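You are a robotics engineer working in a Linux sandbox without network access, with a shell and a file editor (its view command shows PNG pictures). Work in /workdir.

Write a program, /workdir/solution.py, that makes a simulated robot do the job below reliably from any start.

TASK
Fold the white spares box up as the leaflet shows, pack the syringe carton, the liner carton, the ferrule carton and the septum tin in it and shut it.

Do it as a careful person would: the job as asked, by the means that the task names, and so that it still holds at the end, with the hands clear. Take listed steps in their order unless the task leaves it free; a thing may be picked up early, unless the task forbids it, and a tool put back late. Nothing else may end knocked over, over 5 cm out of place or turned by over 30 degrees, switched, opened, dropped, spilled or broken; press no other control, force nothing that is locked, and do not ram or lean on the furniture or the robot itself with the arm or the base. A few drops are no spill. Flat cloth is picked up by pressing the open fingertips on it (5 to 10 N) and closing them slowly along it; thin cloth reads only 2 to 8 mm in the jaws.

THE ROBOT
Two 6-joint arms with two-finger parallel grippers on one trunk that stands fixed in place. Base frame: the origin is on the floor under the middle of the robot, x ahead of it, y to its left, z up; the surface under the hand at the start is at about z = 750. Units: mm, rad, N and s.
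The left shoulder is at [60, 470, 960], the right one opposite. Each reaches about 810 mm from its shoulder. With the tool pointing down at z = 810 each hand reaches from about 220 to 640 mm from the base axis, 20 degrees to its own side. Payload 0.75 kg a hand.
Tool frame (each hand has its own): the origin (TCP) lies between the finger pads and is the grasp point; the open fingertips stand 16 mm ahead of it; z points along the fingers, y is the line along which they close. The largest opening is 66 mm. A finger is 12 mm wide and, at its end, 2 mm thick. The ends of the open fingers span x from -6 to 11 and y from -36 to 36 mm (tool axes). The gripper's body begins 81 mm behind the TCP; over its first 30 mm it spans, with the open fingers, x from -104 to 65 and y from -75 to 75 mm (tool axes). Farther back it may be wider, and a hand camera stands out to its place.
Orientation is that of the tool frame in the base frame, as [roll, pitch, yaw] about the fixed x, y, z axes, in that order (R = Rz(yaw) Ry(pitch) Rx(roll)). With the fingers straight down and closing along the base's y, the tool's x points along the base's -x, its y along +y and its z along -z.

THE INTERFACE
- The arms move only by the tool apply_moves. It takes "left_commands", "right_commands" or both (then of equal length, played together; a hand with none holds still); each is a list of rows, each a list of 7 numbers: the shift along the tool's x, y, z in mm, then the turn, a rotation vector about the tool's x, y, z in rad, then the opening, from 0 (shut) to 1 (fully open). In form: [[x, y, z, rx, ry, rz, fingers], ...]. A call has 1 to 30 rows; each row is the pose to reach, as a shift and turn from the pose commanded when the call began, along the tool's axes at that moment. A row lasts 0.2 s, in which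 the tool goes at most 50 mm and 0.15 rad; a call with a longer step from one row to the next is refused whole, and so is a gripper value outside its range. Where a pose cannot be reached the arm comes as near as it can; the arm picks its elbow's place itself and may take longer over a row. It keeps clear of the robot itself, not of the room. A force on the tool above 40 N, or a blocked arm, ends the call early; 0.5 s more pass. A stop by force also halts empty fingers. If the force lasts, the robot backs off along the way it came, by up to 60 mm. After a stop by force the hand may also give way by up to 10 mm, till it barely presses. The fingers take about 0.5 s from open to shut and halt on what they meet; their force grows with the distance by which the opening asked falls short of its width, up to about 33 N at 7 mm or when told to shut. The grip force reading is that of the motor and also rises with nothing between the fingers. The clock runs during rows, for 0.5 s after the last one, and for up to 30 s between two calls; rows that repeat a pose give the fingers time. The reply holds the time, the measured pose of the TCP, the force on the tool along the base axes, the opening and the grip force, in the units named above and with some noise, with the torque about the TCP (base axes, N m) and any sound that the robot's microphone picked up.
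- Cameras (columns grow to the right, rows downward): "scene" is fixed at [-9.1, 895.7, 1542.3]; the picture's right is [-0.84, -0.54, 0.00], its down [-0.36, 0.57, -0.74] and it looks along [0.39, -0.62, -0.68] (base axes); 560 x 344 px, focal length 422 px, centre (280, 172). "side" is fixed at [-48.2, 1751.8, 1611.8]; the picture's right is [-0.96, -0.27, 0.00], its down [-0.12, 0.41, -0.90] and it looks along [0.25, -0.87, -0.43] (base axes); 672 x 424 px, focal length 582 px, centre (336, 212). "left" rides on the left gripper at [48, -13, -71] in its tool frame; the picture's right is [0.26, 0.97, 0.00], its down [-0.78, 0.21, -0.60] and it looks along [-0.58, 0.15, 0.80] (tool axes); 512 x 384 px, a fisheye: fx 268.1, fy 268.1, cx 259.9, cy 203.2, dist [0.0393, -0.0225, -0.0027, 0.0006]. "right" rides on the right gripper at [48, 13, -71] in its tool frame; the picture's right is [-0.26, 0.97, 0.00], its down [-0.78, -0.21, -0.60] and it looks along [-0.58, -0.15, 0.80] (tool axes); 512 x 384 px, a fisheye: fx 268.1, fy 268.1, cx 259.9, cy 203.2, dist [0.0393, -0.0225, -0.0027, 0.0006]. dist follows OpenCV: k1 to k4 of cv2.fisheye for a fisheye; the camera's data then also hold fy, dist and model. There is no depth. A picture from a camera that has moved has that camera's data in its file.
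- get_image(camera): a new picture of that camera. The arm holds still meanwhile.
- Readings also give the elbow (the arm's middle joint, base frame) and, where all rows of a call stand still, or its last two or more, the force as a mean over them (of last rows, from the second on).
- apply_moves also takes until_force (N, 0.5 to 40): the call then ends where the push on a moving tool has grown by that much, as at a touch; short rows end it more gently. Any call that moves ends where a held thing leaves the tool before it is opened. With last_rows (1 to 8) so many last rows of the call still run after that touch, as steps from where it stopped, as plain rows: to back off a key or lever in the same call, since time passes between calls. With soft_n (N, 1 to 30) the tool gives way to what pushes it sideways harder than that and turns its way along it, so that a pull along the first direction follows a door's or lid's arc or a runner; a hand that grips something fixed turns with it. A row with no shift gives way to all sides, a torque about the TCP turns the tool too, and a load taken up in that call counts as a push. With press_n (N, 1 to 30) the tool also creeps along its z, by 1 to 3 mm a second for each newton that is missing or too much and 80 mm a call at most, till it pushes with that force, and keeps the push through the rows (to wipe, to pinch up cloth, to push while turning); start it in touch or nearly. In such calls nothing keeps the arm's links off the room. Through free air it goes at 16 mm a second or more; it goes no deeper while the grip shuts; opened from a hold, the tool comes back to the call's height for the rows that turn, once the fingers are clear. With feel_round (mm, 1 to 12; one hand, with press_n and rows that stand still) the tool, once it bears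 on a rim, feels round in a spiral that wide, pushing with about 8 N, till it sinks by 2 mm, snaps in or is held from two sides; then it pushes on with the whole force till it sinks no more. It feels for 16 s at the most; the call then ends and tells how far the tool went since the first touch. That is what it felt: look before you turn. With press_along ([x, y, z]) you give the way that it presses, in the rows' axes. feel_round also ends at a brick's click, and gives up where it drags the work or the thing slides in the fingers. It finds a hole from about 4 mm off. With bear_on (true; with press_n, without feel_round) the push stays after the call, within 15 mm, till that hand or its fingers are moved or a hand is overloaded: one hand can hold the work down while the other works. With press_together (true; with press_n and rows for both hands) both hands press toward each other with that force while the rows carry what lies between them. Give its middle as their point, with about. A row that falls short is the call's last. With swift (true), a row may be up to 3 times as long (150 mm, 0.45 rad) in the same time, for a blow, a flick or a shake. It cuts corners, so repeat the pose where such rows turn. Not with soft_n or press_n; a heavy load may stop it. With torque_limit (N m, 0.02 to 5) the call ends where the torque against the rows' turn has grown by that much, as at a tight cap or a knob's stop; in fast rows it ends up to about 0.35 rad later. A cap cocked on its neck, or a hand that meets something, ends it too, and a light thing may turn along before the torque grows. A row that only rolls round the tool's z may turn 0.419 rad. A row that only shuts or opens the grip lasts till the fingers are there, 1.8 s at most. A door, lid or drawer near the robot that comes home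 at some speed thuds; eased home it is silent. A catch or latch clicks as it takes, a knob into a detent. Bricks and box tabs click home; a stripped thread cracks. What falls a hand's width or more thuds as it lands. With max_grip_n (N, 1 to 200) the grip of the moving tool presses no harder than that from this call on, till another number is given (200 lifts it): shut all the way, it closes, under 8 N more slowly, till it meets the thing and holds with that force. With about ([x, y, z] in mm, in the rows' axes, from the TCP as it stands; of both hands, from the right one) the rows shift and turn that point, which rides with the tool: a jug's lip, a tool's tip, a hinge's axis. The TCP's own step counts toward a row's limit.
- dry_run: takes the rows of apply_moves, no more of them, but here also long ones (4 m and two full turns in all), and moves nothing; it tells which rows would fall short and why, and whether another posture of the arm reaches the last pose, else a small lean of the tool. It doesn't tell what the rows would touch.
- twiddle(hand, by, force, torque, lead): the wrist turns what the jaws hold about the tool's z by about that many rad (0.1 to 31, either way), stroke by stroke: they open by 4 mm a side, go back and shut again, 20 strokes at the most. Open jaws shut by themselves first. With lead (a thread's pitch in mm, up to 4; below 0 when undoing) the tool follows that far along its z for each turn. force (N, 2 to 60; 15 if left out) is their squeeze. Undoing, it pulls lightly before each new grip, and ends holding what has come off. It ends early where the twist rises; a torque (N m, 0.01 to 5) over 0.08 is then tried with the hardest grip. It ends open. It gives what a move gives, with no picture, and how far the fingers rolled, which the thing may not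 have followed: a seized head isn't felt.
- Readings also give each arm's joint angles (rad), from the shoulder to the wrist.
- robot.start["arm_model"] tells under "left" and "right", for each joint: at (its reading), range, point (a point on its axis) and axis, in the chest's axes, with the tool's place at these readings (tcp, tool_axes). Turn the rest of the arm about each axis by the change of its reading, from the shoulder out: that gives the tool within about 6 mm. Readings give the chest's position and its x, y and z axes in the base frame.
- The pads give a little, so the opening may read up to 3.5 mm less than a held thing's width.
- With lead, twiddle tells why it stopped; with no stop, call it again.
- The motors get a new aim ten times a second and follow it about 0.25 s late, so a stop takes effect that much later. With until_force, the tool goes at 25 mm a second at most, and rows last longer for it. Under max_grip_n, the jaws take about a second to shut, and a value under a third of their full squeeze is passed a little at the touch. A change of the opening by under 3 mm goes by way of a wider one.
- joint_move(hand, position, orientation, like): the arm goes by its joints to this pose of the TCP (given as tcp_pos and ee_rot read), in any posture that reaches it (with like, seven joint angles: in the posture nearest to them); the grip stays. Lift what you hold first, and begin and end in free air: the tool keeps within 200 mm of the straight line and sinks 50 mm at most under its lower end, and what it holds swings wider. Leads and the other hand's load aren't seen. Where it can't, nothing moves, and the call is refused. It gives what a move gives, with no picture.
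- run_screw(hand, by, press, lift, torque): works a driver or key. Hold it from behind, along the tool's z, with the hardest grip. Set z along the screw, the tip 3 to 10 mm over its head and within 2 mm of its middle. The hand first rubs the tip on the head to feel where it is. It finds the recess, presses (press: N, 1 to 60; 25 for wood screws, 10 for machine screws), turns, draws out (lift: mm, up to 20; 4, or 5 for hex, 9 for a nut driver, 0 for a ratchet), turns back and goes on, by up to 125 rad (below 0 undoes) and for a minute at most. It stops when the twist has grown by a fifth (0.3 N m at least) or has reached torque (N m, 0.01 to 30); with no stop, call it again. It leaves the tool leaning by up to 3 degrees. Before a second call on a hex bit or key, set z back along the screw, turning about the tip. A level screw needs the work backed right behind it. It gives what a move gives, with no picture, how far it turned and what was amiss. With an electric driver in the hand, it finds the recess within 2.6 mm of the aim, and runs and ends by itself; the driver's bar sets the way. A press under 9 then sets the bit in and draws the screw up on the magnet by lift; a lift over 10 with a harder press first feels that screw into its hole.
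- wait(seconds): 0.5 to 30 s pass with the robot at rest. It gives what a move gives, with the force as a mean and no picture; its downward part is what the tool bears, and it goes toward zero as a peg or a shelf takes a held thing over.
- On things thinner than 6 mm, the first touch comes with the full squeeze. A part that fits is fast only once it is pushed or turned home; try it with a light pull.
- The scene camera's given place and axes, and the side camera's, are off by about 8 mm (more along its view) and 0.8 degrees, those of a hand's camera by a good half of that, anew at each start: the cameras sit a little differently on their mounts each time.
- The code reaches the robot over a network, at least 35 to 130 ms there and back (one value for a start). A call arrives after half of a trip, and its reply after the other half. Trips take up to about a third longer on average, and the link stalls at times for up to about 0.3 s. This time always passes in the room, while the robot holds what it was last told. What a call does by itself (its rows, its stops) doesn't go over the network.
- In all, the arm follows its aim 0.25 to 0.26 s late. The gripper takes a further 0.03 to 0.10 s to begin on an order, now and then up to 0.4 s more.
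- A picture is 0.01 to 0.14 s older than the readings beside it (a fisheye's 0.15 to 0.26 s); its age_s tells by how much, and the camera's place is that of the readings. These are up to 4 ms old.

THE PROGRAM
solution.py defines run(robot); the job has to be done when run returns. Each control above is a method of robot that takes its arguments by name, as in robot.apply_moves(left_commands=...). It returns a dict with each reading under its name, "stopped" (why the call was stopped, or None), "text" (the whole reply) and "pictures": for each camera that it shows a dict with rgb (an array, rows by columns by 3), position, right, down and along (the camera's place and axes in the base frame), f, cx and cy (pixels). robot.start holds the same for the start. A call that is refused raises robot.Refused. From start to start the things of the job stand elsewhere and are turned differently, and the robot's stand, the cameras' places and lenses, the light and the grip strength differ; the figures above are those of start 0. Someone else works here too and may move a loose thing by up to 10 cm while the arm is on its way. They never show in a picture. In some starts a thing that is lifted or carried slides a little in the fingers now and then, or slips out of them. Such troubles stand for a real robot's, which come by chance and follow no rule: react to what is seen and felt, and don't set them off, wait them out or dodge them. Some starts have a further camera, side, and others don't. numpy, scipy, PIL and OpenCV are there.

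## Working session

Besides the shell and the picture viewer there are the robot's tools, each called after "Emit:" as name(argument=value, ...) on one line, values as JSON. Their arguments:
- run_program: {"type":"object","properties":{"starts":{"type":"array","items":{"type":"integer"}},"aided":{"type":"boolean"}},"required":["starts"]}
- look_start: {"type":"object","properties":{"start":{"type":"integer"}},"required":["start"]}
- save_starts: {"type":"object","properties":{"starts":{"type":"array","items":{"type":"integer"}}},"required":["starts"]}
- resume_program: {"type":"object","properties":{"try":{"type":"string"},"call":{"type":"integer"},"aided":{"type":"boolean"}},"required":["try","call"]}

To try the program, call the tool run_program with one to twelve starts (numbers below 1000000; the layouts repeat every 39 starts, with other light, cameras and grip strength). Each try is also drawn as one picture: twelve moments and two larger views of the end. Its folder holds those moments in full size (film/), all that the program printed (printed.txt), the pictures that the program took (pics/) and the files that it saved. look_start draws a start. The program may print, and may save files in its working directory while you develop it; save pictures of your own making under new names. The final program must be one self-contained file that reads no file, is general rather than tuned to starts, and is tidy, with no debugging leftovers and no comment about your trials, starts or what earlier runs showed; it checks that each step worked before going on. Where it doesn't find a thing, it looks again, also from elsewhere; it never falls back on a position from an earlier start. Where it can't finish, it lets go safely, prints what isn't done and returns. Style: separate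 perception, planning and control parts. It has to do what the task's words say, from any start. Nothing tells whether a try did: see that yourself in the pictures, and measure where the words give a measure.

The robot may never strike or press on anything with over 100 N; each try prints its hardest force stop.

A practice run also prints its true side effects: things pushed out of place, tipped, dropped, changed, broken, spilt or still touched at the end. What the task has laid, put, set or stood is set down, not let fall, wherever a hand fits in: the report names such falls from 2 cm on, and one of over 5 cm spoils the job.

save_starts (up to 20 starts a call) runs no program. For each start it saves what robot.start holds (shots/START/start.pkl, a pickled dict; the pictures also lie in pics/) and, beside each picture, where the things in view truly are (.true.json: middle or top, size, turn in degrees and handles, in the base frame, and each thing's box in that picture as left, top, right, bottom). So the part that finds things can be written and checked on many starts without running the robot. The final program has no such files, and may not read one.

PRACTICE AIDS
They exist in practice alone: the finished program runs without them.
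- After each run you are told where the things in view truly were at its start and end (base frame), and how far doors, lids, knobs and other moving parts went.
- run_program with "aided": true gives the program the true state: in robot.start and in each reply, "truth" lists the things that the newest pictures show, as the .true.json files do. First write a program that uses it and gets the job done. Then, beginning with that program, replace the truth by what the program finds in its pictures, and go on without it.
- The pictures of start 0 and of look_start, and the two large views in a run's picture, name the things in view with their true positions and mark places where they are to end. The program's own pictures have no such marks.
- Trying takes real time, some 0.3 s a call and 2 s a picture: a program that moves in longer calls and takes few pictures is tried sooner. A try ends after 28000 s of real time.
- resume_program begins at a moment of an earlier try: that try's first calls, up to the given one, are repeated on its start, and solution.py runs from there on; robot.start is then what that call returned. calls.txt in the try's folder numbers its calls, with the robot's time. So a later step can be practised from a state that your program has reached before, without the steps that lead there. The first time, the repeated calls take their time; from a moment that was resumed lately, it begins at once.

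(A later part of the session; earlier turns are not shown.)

```bash
cd /workdir; ls; wc -l src/* exp/lib.py; cat src/a_geom.py src/b_kin.py src/c_model.py
```

```text
__pycache__
an1.py
an10.py
an11.py
an12.py
an13.py
an14.py
an15.py
an16.py
an17.py
an2.py
an3.py
an4.py
an5.py
an6.py
an7.py
an8.py
an9.py
cal.pkl
dev.py
exp
fit0.py
geo.py
lay.py
mk
mock.py
ortho.py
pics
q1.py
q2.py
runs
shots
show
solution.py
src
start0
summ.py
t1.py
t2.py
v
  139 src/a_geom.py
   79 src/b_kin.py
   77 src/c_model.py
  392 src/d_see.py
  211 src/e_arm.py
   38 src/f_plan.py
   86 src/z_dev.py
  264 exp/lib.py
 1286 total
import re

import numpy as np
import cv2
from scipy import ndimage
from scipy.optimize import least_squares
from scipy.spatial.transform import Rotation

# =====================================================================================
# Geometry: poses are 4 x 4 matrices, lengths are in mm, angles in degrees unless noted
# =====================================================================================

X, Y, Z = np.eye(3)


def vec(*v):
    return np.array(v, float)


def unit(v):
    v = np.asarray(v, float)
    return v / np.linalg.norm(v)


def sin(deg):
    return np.sin(np.radians(deg))


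def cos(deg):
    return np.cos(np.radians(deg))


def rot(axis, deg):
    return Rotation.from_rotvec(unit(axis) * np.radians(deg)).as_matrix()


def pose(R=None, p=(0, 0, 0)):
    T = np.eye(4)
    if R is not None:
        T[:3, :3] = R
    T[:3, 3] = p
    return T


def inv(T):
    return pose(T[:3, :3].T, -T[:3, :3].T @ T[:3, 3])


def apply(T, pts):
    return np.asarray(pts, float) @ T[:3, :3].T + T[:3, 3]


def turn_about(point, axis, deg):
    R = rot(axis, deg)
    return pose(R, np.asarray(point, float) - R @ point)


def to_six(T):
    """Shift (mm) and rotation vector (rad) of a pose."""
    return np.r_[T[:3, 3], Rotation.from_matrix(T[:3, :3]).as_rotvec()]


def from_six(v):
    return pose(Rotation.from_rotvec(v[3:6]).as_matrix(), v[:3])


def blend(A, B, t):
    """The pose that lies the share t of the way from A to B."""
    return A @ from_six(t * to_six(inv(A) @ B))


def flat_pose(x, y, z, yaw):
    return pose(rot(Z, yaw), (x, y, z))


def yaw_of(T):
    return np.degrees(np.arctan2(T[1, 0], T[0, 0]))


def wrap(deg, period=360.0):
    return (deg + period / 2) % period - period / 2


class View:
    """A picture with its lens and the pose of its camera (axes: right, down, along)."""

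    def __init__(self, picture):
        self.rgb = np.asarray(picture["rgb"])
        self.height, self.width = self.rgb.shape[:2]
        axes = np.c_[picture["right"], picture["down"], picture["along"]]
        self.T = pose(Rotation.from_matrix(axes).as_matrix(), picture["position"])
        self.f = vec(picture["f"], picture.get("fy", picture["f"]))
        self.c = vec(picture["cx"], picture["cy"])
        self.fisheye = picture.get("model") == "fisheye"
        self.dist = np.asarray(picture.get("dist", np.zeros(5)), float)

    def _radius(self, theta):
        t2, k = theta * theta, self.dist
        return theta * (1 + t2 * (k[0] + t2 * (k[1] + t2 * (k[2] + t2 * k[3]))))

    def pixels(self, pts):
        """Pixels of points given in the camera's frame."""
        pts = np.asarray(pts, float)
        if self.fisheye:
            r = np.hypot(pts[..., 0], pts[..., 1]) + 1e-9
            theta = np.arctan2(r, pts[..., 2])
            scale = np.where(theta < 1.35, self._radius(theta), 10.0) / r
            return pts[..., :2] * scale[..., None] * self.f + self.c
        xy = pts[..., :2] / np.maximum(pts[..., 2:], 1e-3)
        return xy * self.f + self.c

    def project(self, pts, T=None):
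        return self.pixels(apply(inv(self.T if T is None else T), pts))

    def rays(self, px):
        """Unit rays of pixels in the camera's frame."""
        xy = (np.asarray(px, float) - self.c) / self.f
        if self.fisheye:
            r = np.linalg.norm(xy, axis=-1) + 1e-9
            table = np.linspace(0, 1.35, 400)
            theta = np.interp(r, self._radius(table), table)
            return np.concatenate([xy * (np.sin(theta) / r)[..., None], np.cos(theta)[..., None]], -1)
        d = np.concatenate([xy, np.ones(xy.shape[:-1] + (1,))], -1)
        return d / np.linalg.norm(d, axis=-1, keepdims=True)

    def on_level(self, px, z, T=None):
        """Points at height z that the pixels look at."""
        T = self.T if T is None else T
        d = self.rays(px) @ T[:3, :3].T
        return T[:3, 3] + d * ((z - T[2, 3]) / np.minimum(d[..., 2], -1e-3))[..., None]

    def sample(self, image, px):
        px = np.asarray(px, np.float32)
        flat = px.reshape(-1, 2)
        n = len(flat)
        grid = np.zeros((-(-n // 1024) * 1024, 2), np.float32)
        grid[:n] = flat
        out = cv2.remap(image, grid.reshape(-1, 1024, 2), None, cv2.INTER_LINEAR)
        return out.reshape((-1,) + image.shape[2:])[:n].reshape(px.shape[:-1] + image.shape[2:])


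# =====================================================================================
# Kinematics of one arm
# =====================================================================================

UPPER_ARM, ELBOW_OFFSET, FOREARM, WRIST_TO_TCP = 300.0, 60.0, 300.0, 199.8
TIP = 16.0          # the fingertips' place along the tool's z
FULL_OPENING = 66.0


def _ry(a):
    c, s = np.cos(a), np.sin(a)
    return np.array([[c, 0, s], [0, 1, 0], [-s, 0, c]])


def _rz(a):
    c, s = np.cos(a), np.sin(a)
    return np.array([[c, -s, 0], [s, c, 0], [0, 0, 1]])


class Chain:
    """Six joints (rad): waist, shoulder, elbow, forearm roll, wrist pitch, wrist roll."""

    USED = [0, 1, 3, 4, 5, 6]

    def __init__(self, start, side):
        model = start["arm_model"][side]
        self.shoulder = np.add(start["chest position"], model["point"][1])
        self.limits = np.array(model["range"])[self.USED]
        mirror = np.sign(model["axis"][0][2])
        self.sign = vec(mirror, 1, 1, mirror, 1, mirror)

    def frames(self, q):
        """Elbow, wrist and the turn of every link."""
        a = q * self.sign
        R0 = _rz(a[0])
        R1 = R0 @ _ry(a[1])
        R2 = R1 @ _ry(a[2])
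        R3 = R2 @ _rz(a[3])
        R4 = R3 @ _ry(a[4])
        elbow = self.shoulder + R1 @ vec(ELBOW_OFFSET, 0, UPPER_ARM)
        return elbow, elbow + FOREARM * R2[:, 2], (R0, R1, R2, R3, R4, R4 @ _rz(a[5]))

    def forward(self, q):
        _, wrist, turns = self.frames(q)
        return pose(turns[5], wrist + WRIST_TO_TCP * turns[5][:, 2])

    def jacobian(self, q, point):
        """Speed of a point of the hand (3 rows) and of its turn (3 rows) for each joint."""
        elbow, wrist, turns = self.frames(q)
        axes = np.array([R[:, k] for R, k in zip(turns, (2, 1, 1, 2, 1, 2))]) * self.sign[:, None]
        pivots = np.array([self.shoulder, self.shoulder, elbow, wrist, wrist, wrist])
        return np.vstack([np.cross(axes, point - pivots).T, axes.T])

    def inverse(self, T, near):
        """The joints for a pose, in the posture nearest to the given one; None out of reach."""
        w = T[:3, 3] - WRIST_TO_TCP * T[:3, 2] - self.shoulder
        heading, r = np.arctan2(w[1], w[0]), np.hypot(w[0], w[1])
        upper, d = np.hypot(UPPER_ARM, ELBOW_OFFSET), np.linalg.norm(w)
        if d > upper + FOREARM - 1:
            return None
        skew = np.arctan2(ELBOW_OFFSET, UPPER_ARM)
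        shoulder = np.arctan2(r, w[2]) - np.arccos((upper**2 + d * d - FOREARM**2) / (2 * upper * d)) - skew
        elbow = np.arccos((d * d - upper**2 - FOREARM**2) / (2 * upper * FOREARM)) + skew
        M = (_rz(heading) @ _ry(shoulder + elbow)).T @ T[:3, :3]
        options = []
        for s in (1, -1):
            a = vec(heading, shoulder, elbow, np.arctan2(s * M[1, 2], s * M[0, 2]),
                    s * np.arccos(np.clip(M[2, 2], -1, 1)), np.arctan2(s * M[2, 1], -s * M[2, 0]))
            q = a * self.sign
            options.append(near + (q - near + np.pi) % (2 * np.pi) - np.pi)
        return min(options, key=lambda q: np.abs(q - near).sum())

    def margin(self, q):
        """How far (rad) the joints keep from their limits."""
        if q is None:
            return -1.0
        return float(np.min(np.minimum(q - self.limits[:, 0], self.limits[:, 1] - q)))


# =====================================================================================
# The box: panels of the blank in the floor's frame (x to its right, y to its back, z up)
# =====================================================================================

TABLE_Z = 750.0
CARD = 2.9          # thickness of the card


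class Panel:
    def __init__(self, parent, outline, hinge=None, outward=None):
        """The outline is convex; the hinge is a point of the crease, outward leads away from it."""
        self.parent = parent
        self.outline = np.array(outline, float)
        if cv2.contourArea(self.outline.astype(np.float32), True) < 0:
            self.outline = self.outline[::-1]
        sides = np.roll(self.outline, -1, 0) - self.outline
        self.normals = np.c_[sides[:, 1], -sides[:, 0]] / np.linalg.norm(sides, axis=1)[:, None]
        self.offsets = (self.normals * self.outline).sum(1)
        if parent:
            self.hinge, self.outward = vec(*hinge, CARD / 2), vec(*outward, 0)
            self.axis = np.cross(self.outward, Z)
            self.length = float((self.outline @ outward).max() - np.dot(hinge, outward))

    def outside(self, xy):
        """How far points of the panel's plane lie beyond its outline."""
        return (xy @ self.normals.T - self.offsets).max(-1)


def _blank():
    def across(*half):
        return list(half) + [(-x, y) for x, y in reversed(half)]

    panels = {"floor": Panel(None, across((91.5, -81.5), (91.5, 81.5))),
              "front": Panel("floor", across((92.5, -134.7), (92.5, -81.5)), (0, -81.5), (0, -1)),
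              "top": Panel("front", across((89, -141.5), (89, -134.7)), (0, -134.7), (0, -1)),
              "inner": Panel("top", across((85.5, -191.3), (88.5, -141.5)), (0, -141.5), (0, -1)),
              "back": Panel("floor", across((92, 81.5), (92, 135)), (0, 81.5), (0, 1)),
              "lid": Panel("back", across((87.5, 135), (87.5, 288)), (0, 135), (0, 1)),
              "flap": Panel("lid", across((83.5, 288), (71.5, 333.5)), (0, 288), (0, 1))}
    ear = [(95, 78), (142.5, 78), (142, 121.5), (133, 137.7), (95, 137.7)]
    wing = [(87.5, 142.3), (101, 146.7), (112, 156.7), (124, 173.3), (132.5, 191.7), (132.5, 265.7), (87.5, 282)]
    for s, tag in ((-1, "l"), (1, "r")):
        side = [(s * x, y) for x, y in ((91.5, -78), (144.7, -78), (144.7, 78), (91.5, 78))]
        panels["side_" + tag] = Panel("floor", side, (s * 91.5, 0), (s, 0))
        for e, end in ((-1, "f"), (1, "b")):
            panels["ear_" + tag + end] = Panel("side_" + tag, [(s * x, e * y) for x, y in ear], (s * 118, e * 78), (0, e))
        panels["wing_" + tag] = Panel("lid", [(s * x, y) for x, y in wing], (s * 87.5, 212), (s, 0))
    return panels


PANELS = _blank()
NAMES = list(PANELS)
HINGES = NAMES[1:]


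def carried_by(hinge, name):
    while name and name != hinge:
        name = PANELS[name].parent
    return name == hinge


def panel_poses(floor, angles):
    """Pose of every panel's flat coordinates, from the floor's pose and the folds' angles."""
    poses = {"floor": floor}
    for name in HINGES:
        p = PANELS[name]
        poses[name] = poses[p.parent] @ turn_about(p.hinge, p.axis, angles.get(name, 0.0))
    return poses


def finger_corners(opening, side):
    """Corners of the last 30 mm of a finger in the tool's frame; side is the sign of its y."""
    half = opening / 2
    return np.array([(x, side * (half + y), TIP) for x in (-2.2, 7.45) for y in (0, 2.4)]
                    + [(x, side * (half + y), TIP - 30) for x in (-12.75, 13.75) for y in (2.85, 14.6)])
```

```bash
cd /workdir; cat src/e_arm.py src/f_plan.py src/z_dev.py
```

```text
# =====================================================================================
# Control: true poses become rows, with the joints' lag and the wanted push allowed for
# =====================================================================================

class Trouble(Exception):
    """A step that cannot go on as planned."""


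class Step:
    """A pose for the tool to pass, with the fingers' opening in mm (None: as before).
    Where it bears on something, it is to push down with that many newtons."""

    def __init__(self, T, opening=None, push=0.0):
        self.T, self.opening, self.push = T, opening, push


class Arm:
    """One arm. Friction keeps each joint short of its command, by an amount that is learnt on the way."""

    GIVE = vec(0, 1 / 520e3, 1 / 450e3, 0, 0, 0)    # rad per N mm

    def __init__(self, start, side, chain, eye):
        self.side, self.chain, self.eye = side, chain, eye
        self.read(start)
        self.command = chain.forward(self.q)
        self.aim = Step(self.pose, FULL_OPENING)
        self.q_aim, self.way, self.learnt = self.q.copy(), np.zeros(6), np.zeros((2, 6))

    def read(self, reply):
        T = pose(Rotation.from_euler("xyz", reply[self.side + "_ee_rot"]).as_matrix(), reply[self.side + "_tcp_pos"])
        rough = np.array(reply[self.side + "_joint angles"])[Chain.USED]
        fine = self.chain.inverse(T, rough)
        self.q = fine if fine is not None and np.abs(fine - rough).max() < 0.02 else rough
        self.width = reply[self.side + "_grip_width"]
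        self.squeeze = reply[self.side + "_gripper_force"]

    @property
    def pose(self):
        return self.eye.tool(self.q)

    def halted(self):
        """After a stop the commanded pose is the measured one."""
        self.command, self.q_aim, self.aim = self.chain.forward(self.q), self.q, Step(self.pose, self.aim.opening)

    def _shares(self):
        return np.array([1 + self.way, 1 - self.way]) / 2

    def lag(self, q):
        """By how much (rad) each joint stays off its command, for the way in which it last moved."""
        weight = self.eye.loads(q)[0]
        usual = np.array([[-2.5, 4, -6, -3, 0, -3], [2.2, 6.5 * weight, 8, 3, 6, 3]]) / 1000
        return ((usual + self.learnt) * self._shares()).sum(0)

    def bend(self, q, step):
        """By how much (rad) the joints must be aimed beyond a step for the tool to push down there."""
        return -step.push * self.chain.jacobian(q, apply(step.T, TIP * Z))[2] * self.GIVE

    def learn(self, gain):
        self.learnt += gain * self._shares() * np.clip(self.q - self.q_aim, -0.015, 0.015)

    def posture(self, T):
        """The joints for a pose, with the forearm little rolled and the wrist off its limits; None out of reach."""
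        q = self.eye.joints(T, np.zeros(6))
        if q is None:
            return None
        flipped = self.eye.joints(T, q * (1, 1, 1, 1, -1, 1) - np.pi * np.sign(q) * (0, 0, 0, 1, 0, 1))
        return max((wrap(p, 2 * np.pi) for p in (q, flipped)), key=lambda p: min(self.chain.margin(p), 0.5) - 0.25 * abs(p[3]))

    def ease(self, steps):
        """How far (rad) the joints keep from their limits along a path."""
        q, least = self.posture(steps[0].T), np.pi
        for step in steps:
            q = None if q is None else self.eye.joints(step.T, q)
            least = min(least, self.chain.margin(q))
        return least

    def sample(self, steps, speed, turn):
        """Steps for single rows, at speed mm and turn degrees a second at the most."""
        rows, last = [], self.aim
        for step in steps:
            opening = last.opening if step.opening is None else step.opening
            move = to_six(inv(last.T) @ step.T)
            shift = np.linalg.norm(step.T[:3, 3] - last.T[:3, 3]) + 0.4 * abs(step.push - last.push)
            seconds = max(shift / speed, np.degrees(np.linalg.norm(move[3:])) / turn)
            n = max(1, int(np.ceil(seconds / 0.2 - 1e-6)))
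            rows += [Step(blend(last.T, step.T, t), opening if opening == 0 else last.opening + t * (opening - last.opening),
                          last.push + t * (step.push - last.push)) for t in np.arange(1, n + 1) / n]
            last = rows[-1]
        return rows

    def commands(self, steps):
        """The poses to command and the openings, one for each step."""
        planned, q = [], self.q_aim
        for step in steps:
            q = self.eye.joints(step.T, q)
            if self.chain.margin(q) < 0.01:
                raise Trouble(f"the {self.side} arm cannot reach {step.T[:3, 3].round()}")
            planned.append(q)
        out = []
        for step, q in zip(steps, planned):
            self.way = np.clip(self.way + (q - self.q_aim) / 0.0015, -1, 1)
            if step.push > 2:
                self.way[1] = 1
            out.append((self.chain.forward(q - self.lag(q) + self.bend(q, step)), step.opening))
            self.q_aim, self.aim = q, step
        return out


class Robot:
    """Both arms and their cameras."""

    def __init__(self, robot):
        self.robot = robot
        chains = {side: Chain(robot.start, side) for side in ("left", "right")}
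        self.tracker = Tracker(chains)
        self.arms = {side: Arm(robot.start, side, chains[side], self.tracker.eyes[side]) for side in chains}
        self.left, self.right = self.arms["left"], self.arms["right"]
        self.reply = robot.start

    def _took(self, reply):
        self.reply = reply
        for arm in self.arms.values():
            arm.read(reply)

    def _play(self, plans, carrying=False, **options):
        """Sends each arm's commanded poses, in calls of at most 30 rows. Card that leaves the jaws ends a call,
        and the rest is then sent anew; that is trouble only while something is carried."""
        length = max(len(p) for p in plans.values())
        rows = self._rows({arm: p + p[-1:] * (length - len(p)) for arm, p in plans.items()})
        while True:
            total = len(next(iter(rows.values())))
            n = -(-total // -(-total // 30))
            call = {arm.side + "_commands": [[*map(float, to_six(inv(arm.command) @ T)), float(np.clip(w / FULL_OPENING, 0, 1))]
                                             for T, w in r[:n]] for arm, r in rows.items()}
            self._took(self.robot.apply_moves(**call, **options))
            stopped = self.reply["stopped"]
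            if stopped and (carrying or "left the tool" not in stopped):
                for arm in self.arms.values():
                    arm.halted()
                raise Trouble(stopped)
            if stopped:
                n = max(0, int(re.search(r"row (\d+)", stopped + " row 1").group(1)) - 2)
                for arm in self.arms.values():
                    rows.setdefault(arm, [(arm.command, arm.aim.opening)] * total)
                    arm.command = arm.chain.forward(arm.q)
                rows = self._rows({arm: r[n:] for arm, r in rows.items()})
                continue
            for arm, r in rows.items():
                arm.command = r[n - 1][0]
            for line in self.reply["text"].split("\n"):
                if "out of reach" in line:
                    raise Trouble(line)
            if n == total:
                break
            rows = {arm: r[n:] for arm, r in rows.items()}
        for arm in plans:
            arm.q_aim = arm.chain.inverse(arm.chain.forward(arm.q_aim), arm.q)

    @staticmethod
    def _rows(plans):
        """Splits commanded poses into steps that are short enough for a row."""
        rows = {arm: [] for arm in plans}
        for k in range(len(next(iter(plans.values())))):
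            before = {arm: p[k - 1][0] if k else arm.command for arm, p in plans.items()}
            moves = [to_six(inv(before[arm]) @ p[k][0]) for arm, p in plans.items()]
            n = int(max(max(np.linalg.norm(m[:3]) / 46, np.linalg.norm(m[3:]) / 0.14) for m in moves)) + 1
            for arm, p in plans.items():
                rows[arm] += [(blend(before[arm], p[k][0], t), p[k][1]) for t in np.arange(1, n + 1) / n]
        return rows

    def move(self, arm, steps, speed=150, turn=35, rest=0, **options):
        self.move_both({arm: steps}, speed, turn, rest, **options)

    def move_both(self, paths, speed=150, turn=35, rest=0, **options):
        plans = {}
        for arm, steps in paths.items():
            rows = arm.sample(steps, speed, turn)
            plans[arm] = arm.commands(rows + rows[-1:] * rest)
        self._play(plans, **options)

    def travel(self, arm, steps, speed=200, turn=38, rest=1, **options):
        """A move that ends in free air, where the joints' lag shows."""
        self.move(arm, steps, speed, turn, rest, **options)
        arm.learn(0.5)

    def swing(self, arm, step, **options):
        """Goes to a step through free air, along a straight line but with the wrist's joints turning evenly."""
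        q0, q1 = arm.q_aim, arm.posture(step.T)
        if arm.chain.margin(q1) < 0.01:
            raise Trouble(f"the {arm.side} arm cannot reach {step.T[:3, 3].round()}")
        n = int(np.abs(q1 - q0).max() / 0.12) + 1
        steps = []
        for t in np.arange(1, n + 1) / n:
            T = arm.eye.tool(q0 + t * (q1 - q0))
            T[2, 3] = max(T[2, 3], arm.aim.T[2, 3] + t * (step.T[2, 3] - arm.aim.T[2, 3]))
            steps.append(Step(T, step.opening))
        self.travel(arm, steps, **options)

    def jump(self, arm, T):
        """Goes to a pose by the joints, which also makes the commanded pose known."""
        q = arm.eye.joints(T, arm.q)
        arm.command = arm.chain.forward(q)
        self._took(self.robot.joint_move(hand=arm.side, position=arm.command[:3, 3].tolist(),
                                         orientation=Rotation.from_matrix(arm.command[:3, :3]).as_euler("xyz").tolist(),
                                         like=np.insert(q, 2, 0.0).tolist()))
        arm.q_aim, arm.aim = q, Step(T, arm.aim.opening)

    def picture(self, camera):
        return View(self.robot.get_image(camera=camera)["pictures"][camera])


# =====================================================================================
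# Planning: the tool's paths for each manoeuvre
# =====================================================================================

TIP_MIDDLE = 2.6    # the middle of the fingertips along the tool's x
INNER, MIDDLE, OUTER = -1, 0, 1


def tool_pose(point, along, closing, opening=0.0, finger=MIDDLE, flip=1):
    """The pose that has a fingertip at the point; the OUTER finger is the one on the closing axis' far side."""
    z = unit(along)
    y = flip * unit(np.asarray(closing, float) - z * (z @ closing))
    R = np.c_[np.cross(y, z), y, z]
    return pose(R, np.asarray(point, float) - R @ (TIP_MIDDLE, flip * finger * opening / 2, TIP))


class Crease:
    """Paths in the plane across a level crease: x leads out along the flat flap and z up, from the hinge's axis.
    A tool with a positive tilt leans over the panel that the flap hangs on."""

    def __init__(self, floor, name, flip=1, along=0.0):
        p = PANELS[name]
        across = np.cross(Z, p.outward)
        self.frame = floor @ pose(np.c_[p.outward, across, Z], p.hinge + along * across)
        self.length = p.length + (PANELS["inner"].length if name == "top" else 0)
        self.flip = flip

    @staticmethod
    def on_flap(angle, r, outside=0.0):
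        return vec(r * cos(angle) + outside * sin(angle), 0, r * sin(angle) - outside * cos(angle))

    def tool(self, point, tilt, opening=0.0, finger=MIDDLE):
        return self.frame @ tool_pose(point, (sin(tilt), 0, -cos(tilt)), (cos(tilt), 0, sin(tilt)), opening, finger, self.flip)

    def step(self, point, tilt, opening=0.0, finger=MIDDLE, push=0.0):
        return Step(self.tool(point, tilt, opening, finger), opening, push)


import pickle, time, sys
np.set_printoptions(suppress=True, linewidth=200)
class Logged:
    def __init__(s, robot):
        s._r = robot; s.start = robot.start; s.Refused = robot.Refused; s.log = [('start', {}, robot.start)]; s.truth = {}; s.n = 0
        s.take(robot.start)
    def take(s, r):
        for t in r.get('truth') or []:
            s.truth[t['name'].replace('white spares box', 'box').replace('box ', '')] = (s.n, t)
    def __getattr__(s, k):
        f = getattr(s._r, k)
        def g(**a):
            r = f(**a); s.n += 1; s.log.append((k, a, r)); s.take(r); return r
        return g
    def save(s): pickle.dump(s.log, open('log.pkl', 'wb'))
SHORT = {'left side': 'side_l', 'right side': 'side_r', 'front wall': 'front', 'wall top': 'top', 'inner wall': 'inner', 'back wall': 'back', 'lid': 'lid', 'lid flap': 'flap',
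         'left lid wing': 'wing_l', 'right lid wing': 'wing_r', 'left front ear': 'ear_lf', 'left back ear': 'ear_lb', 'right front ear': 'ear_rf', 'right back ear': 'ear_rb'}
def tr_str(L):
    b = L.truth.get('box'); s = f"{b[1]['centre']} y{b[1]['yaw']:.0f} t{b[1]['tilt']}".replace('.0', '') if b and b[0] == L.n else '-'
    return s + ' ' + ' '.join(f"{SHORT[k]}={t['now']:.0f}" for k, (n, t) in L.truth.items() if k in SHORT and n == L.n and abs(t['now']) > 0.4)
def grip(point, z, y, local=(2.6, 0, TIP)):
    z = unit(z); y = unit(np.asarray(y, float) - z * (z @ y)); R = np.c_[np.cross(y, z), y, z]
    return pose(R, np.asarray(point, float) - R @ local)
def say(R, arm, tag=''):
    B = R.tracker.floor(); T = inv(B) @ arm.pose; A = inv(B) @ arm.aim.T
    tips = [apply(T, (2.6, s * arm.width / 2, TIP)).round(1) for s in (-1, 1)]
    print(R.robot.n, tag, *tips, 'err', (apply(T, (0, 0, TIP)) - apply(A, (0, 0, TIP))).round(1), np.degrees(to_six(T @ inv(A))[3:]).round(1), 'w', arm.width, 'g', arm.squeeze, 'F', np.round(R.reply[arm.side + '_wrist_force']), '|', tr_str(R.robot), *[l for l in R.reply['text'].split('\n') if 'sound' in l or 'hear' in l])
def calibrate(R):
    tr, L = R.tracker, R.left; st = R.robot.start
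    v = View(st['pictures']['left']); print('fingers', tr.see_fingers(v, 'left', L.width), tr.see_fingers(View(st['pictures']['right']), 'right', R.right.width))
    R.jump(L, grip((370, 300, 1000), (-.3, 0, -1), Y))
    R.move(L, [L.aim], rest=1)
    v = R.picture('left'); print(tr.find_blank(v, 'left', L.q)); tr.box_may_move(6, 1); print(tr.see_box(v, 'left', L.q)); tr.box_may_move(20, 3)
    for p, z, y in (((0, 60, 130), (-.4, 0, -1), Y), ((-20, 0, 90), (0, -.3, -1), (-1, 0.5, 0)), ((20, 0, 90), (0, .4, -1), X), ((0, -30, 90), (0, 0, -1), (.5, 1, 0))):
        R.travel(L, [Step(tr.floor() @ grip(p, z, y))], rest=2); print(round(tr.see_box(R.picture('left'), 'left', L.q), 2), ((L.q-L.q_aim)*1000).round(0), L.way)
    print(tr.belief['box'].round(3))
def run(robot):
    L = Logged(robot); R = Robot(L)
    try: experiment(R)
    except Trouble as e: print('TROUBLE', e)
    finally: L.save()
import os
START = int(os.getcwd().split('start')[-1].split('_')[0]) if 'start' in os.getcwd() else 0
V = START // 39
LONG = {v: k for k, v in SHORT.items()}
def true_angle(R, h):
    t = R.robot.truth.get(LONG[h]); return t[1]['now'] if t else 0.0
def hinge_frame(name, along=0.0):
    """x outward, z up, origin on the crease at the card's top face."""
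    p = PANELS[name]
    return pose(np.c_[p.outward, np.cross(Z, p.outward), Z], p.hinge + Z * CARD / 2 + along * np.cross(Z, p.outward))
def save_state(R, tag, **extra):
    d = dict(x=R.tracker.belief.x, P=R.tracker.belief.P, start={k: v for k, v in R.robot.start.items() if k != 'pictures'}, truth=R.robot.truth, n=R.robot.n, extra=extra,
             arms={s: dict(command=a.command, aim=(a.aim.T, a.aim.opening, a.aim.push), q_aim=a.q_aim, way=a.way, learnt=a.learnt) for s, a in R.arms.items()})
    pickle.dump(d, open(f'state_{tag}.pkl', 'wb')); print('STATE', tag, 'call', R.robot.n)
def load_state(L, path):
    d = pickle.load(open(path, 'rb')); now = L.start; L.start = {**d['start'], **now}; R = Robot(L)
    R.tracker.belief.x, R.tracker.belief.P = d['x'], d['P']; L.truth = {**d['truth'], **L.truth}; L.n = d['n']
    for s, a in R.arms.items():
        a.__dict__.update(d['arms'][s]); a.aim = Step(*a.aim)
    R.extra = d['extra']; return R
def run(robot):
    sys.stdout = open('more.txt', 'w', buffering=1)
    L = Logged(robot); R = load_state(L, RESUME) if RESUME else Robot(L)
    try: experiment(R)
    except Trouble as e: print('TROUBLE', e)
    finally: L.save()
RESUME = None

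def ang(R, name): return true_angle(R, name) + (true_angle(R, 'inner') if name == 'top' else true_angle(R, 'top') if name == 'inner' else 0)
def dlook(R, T, mm=8):
    tr, L = R.tracker, R.left
    R.swing(L, Step(T, 66), max_grip_n=200); tr.box_may_move(mm, 2)
    v = R.picture('left')
    for h in HINGES: tr.expect(h, true_angle(R, h), 1.5)
    return tr.see_box(v, 'left', L.q)
def dcrease(R, name, flip=None):
    if flip: return Crease(R.tracker.floor(), name, flip)
    return max((Crease(R.tracker.floor(), name, f) for f in (1, -1)), key=lambda c: R.left.ease([c.step((0, 0, 30), t) for t in (0, 15, 30, 45)]))
OUT = []
def note(R, C, name, tag, full=True):
    L = R.left; T = inv(C.frame) @ L.pose; a, b = (apply(T, (2.6, k * C.flip * L.width / 2, TIP)) for k in (-1, 1))
    OUT.append(f"{tag}[{ang(R, name):.0f}d w{L.width:.1f} g{L.squeeze:.0f} " + (f"i{a[0]:.0f},{a[2]:.1f} o{b[0]:.0f},{b[2]:.1f} " if full else f"i{a[0]:.0f} ") + f"F{R.reply['left_wrist_force'][2]:.0f}]")
def flush(*a): print(*a, *OUT); OUT.clear()
```

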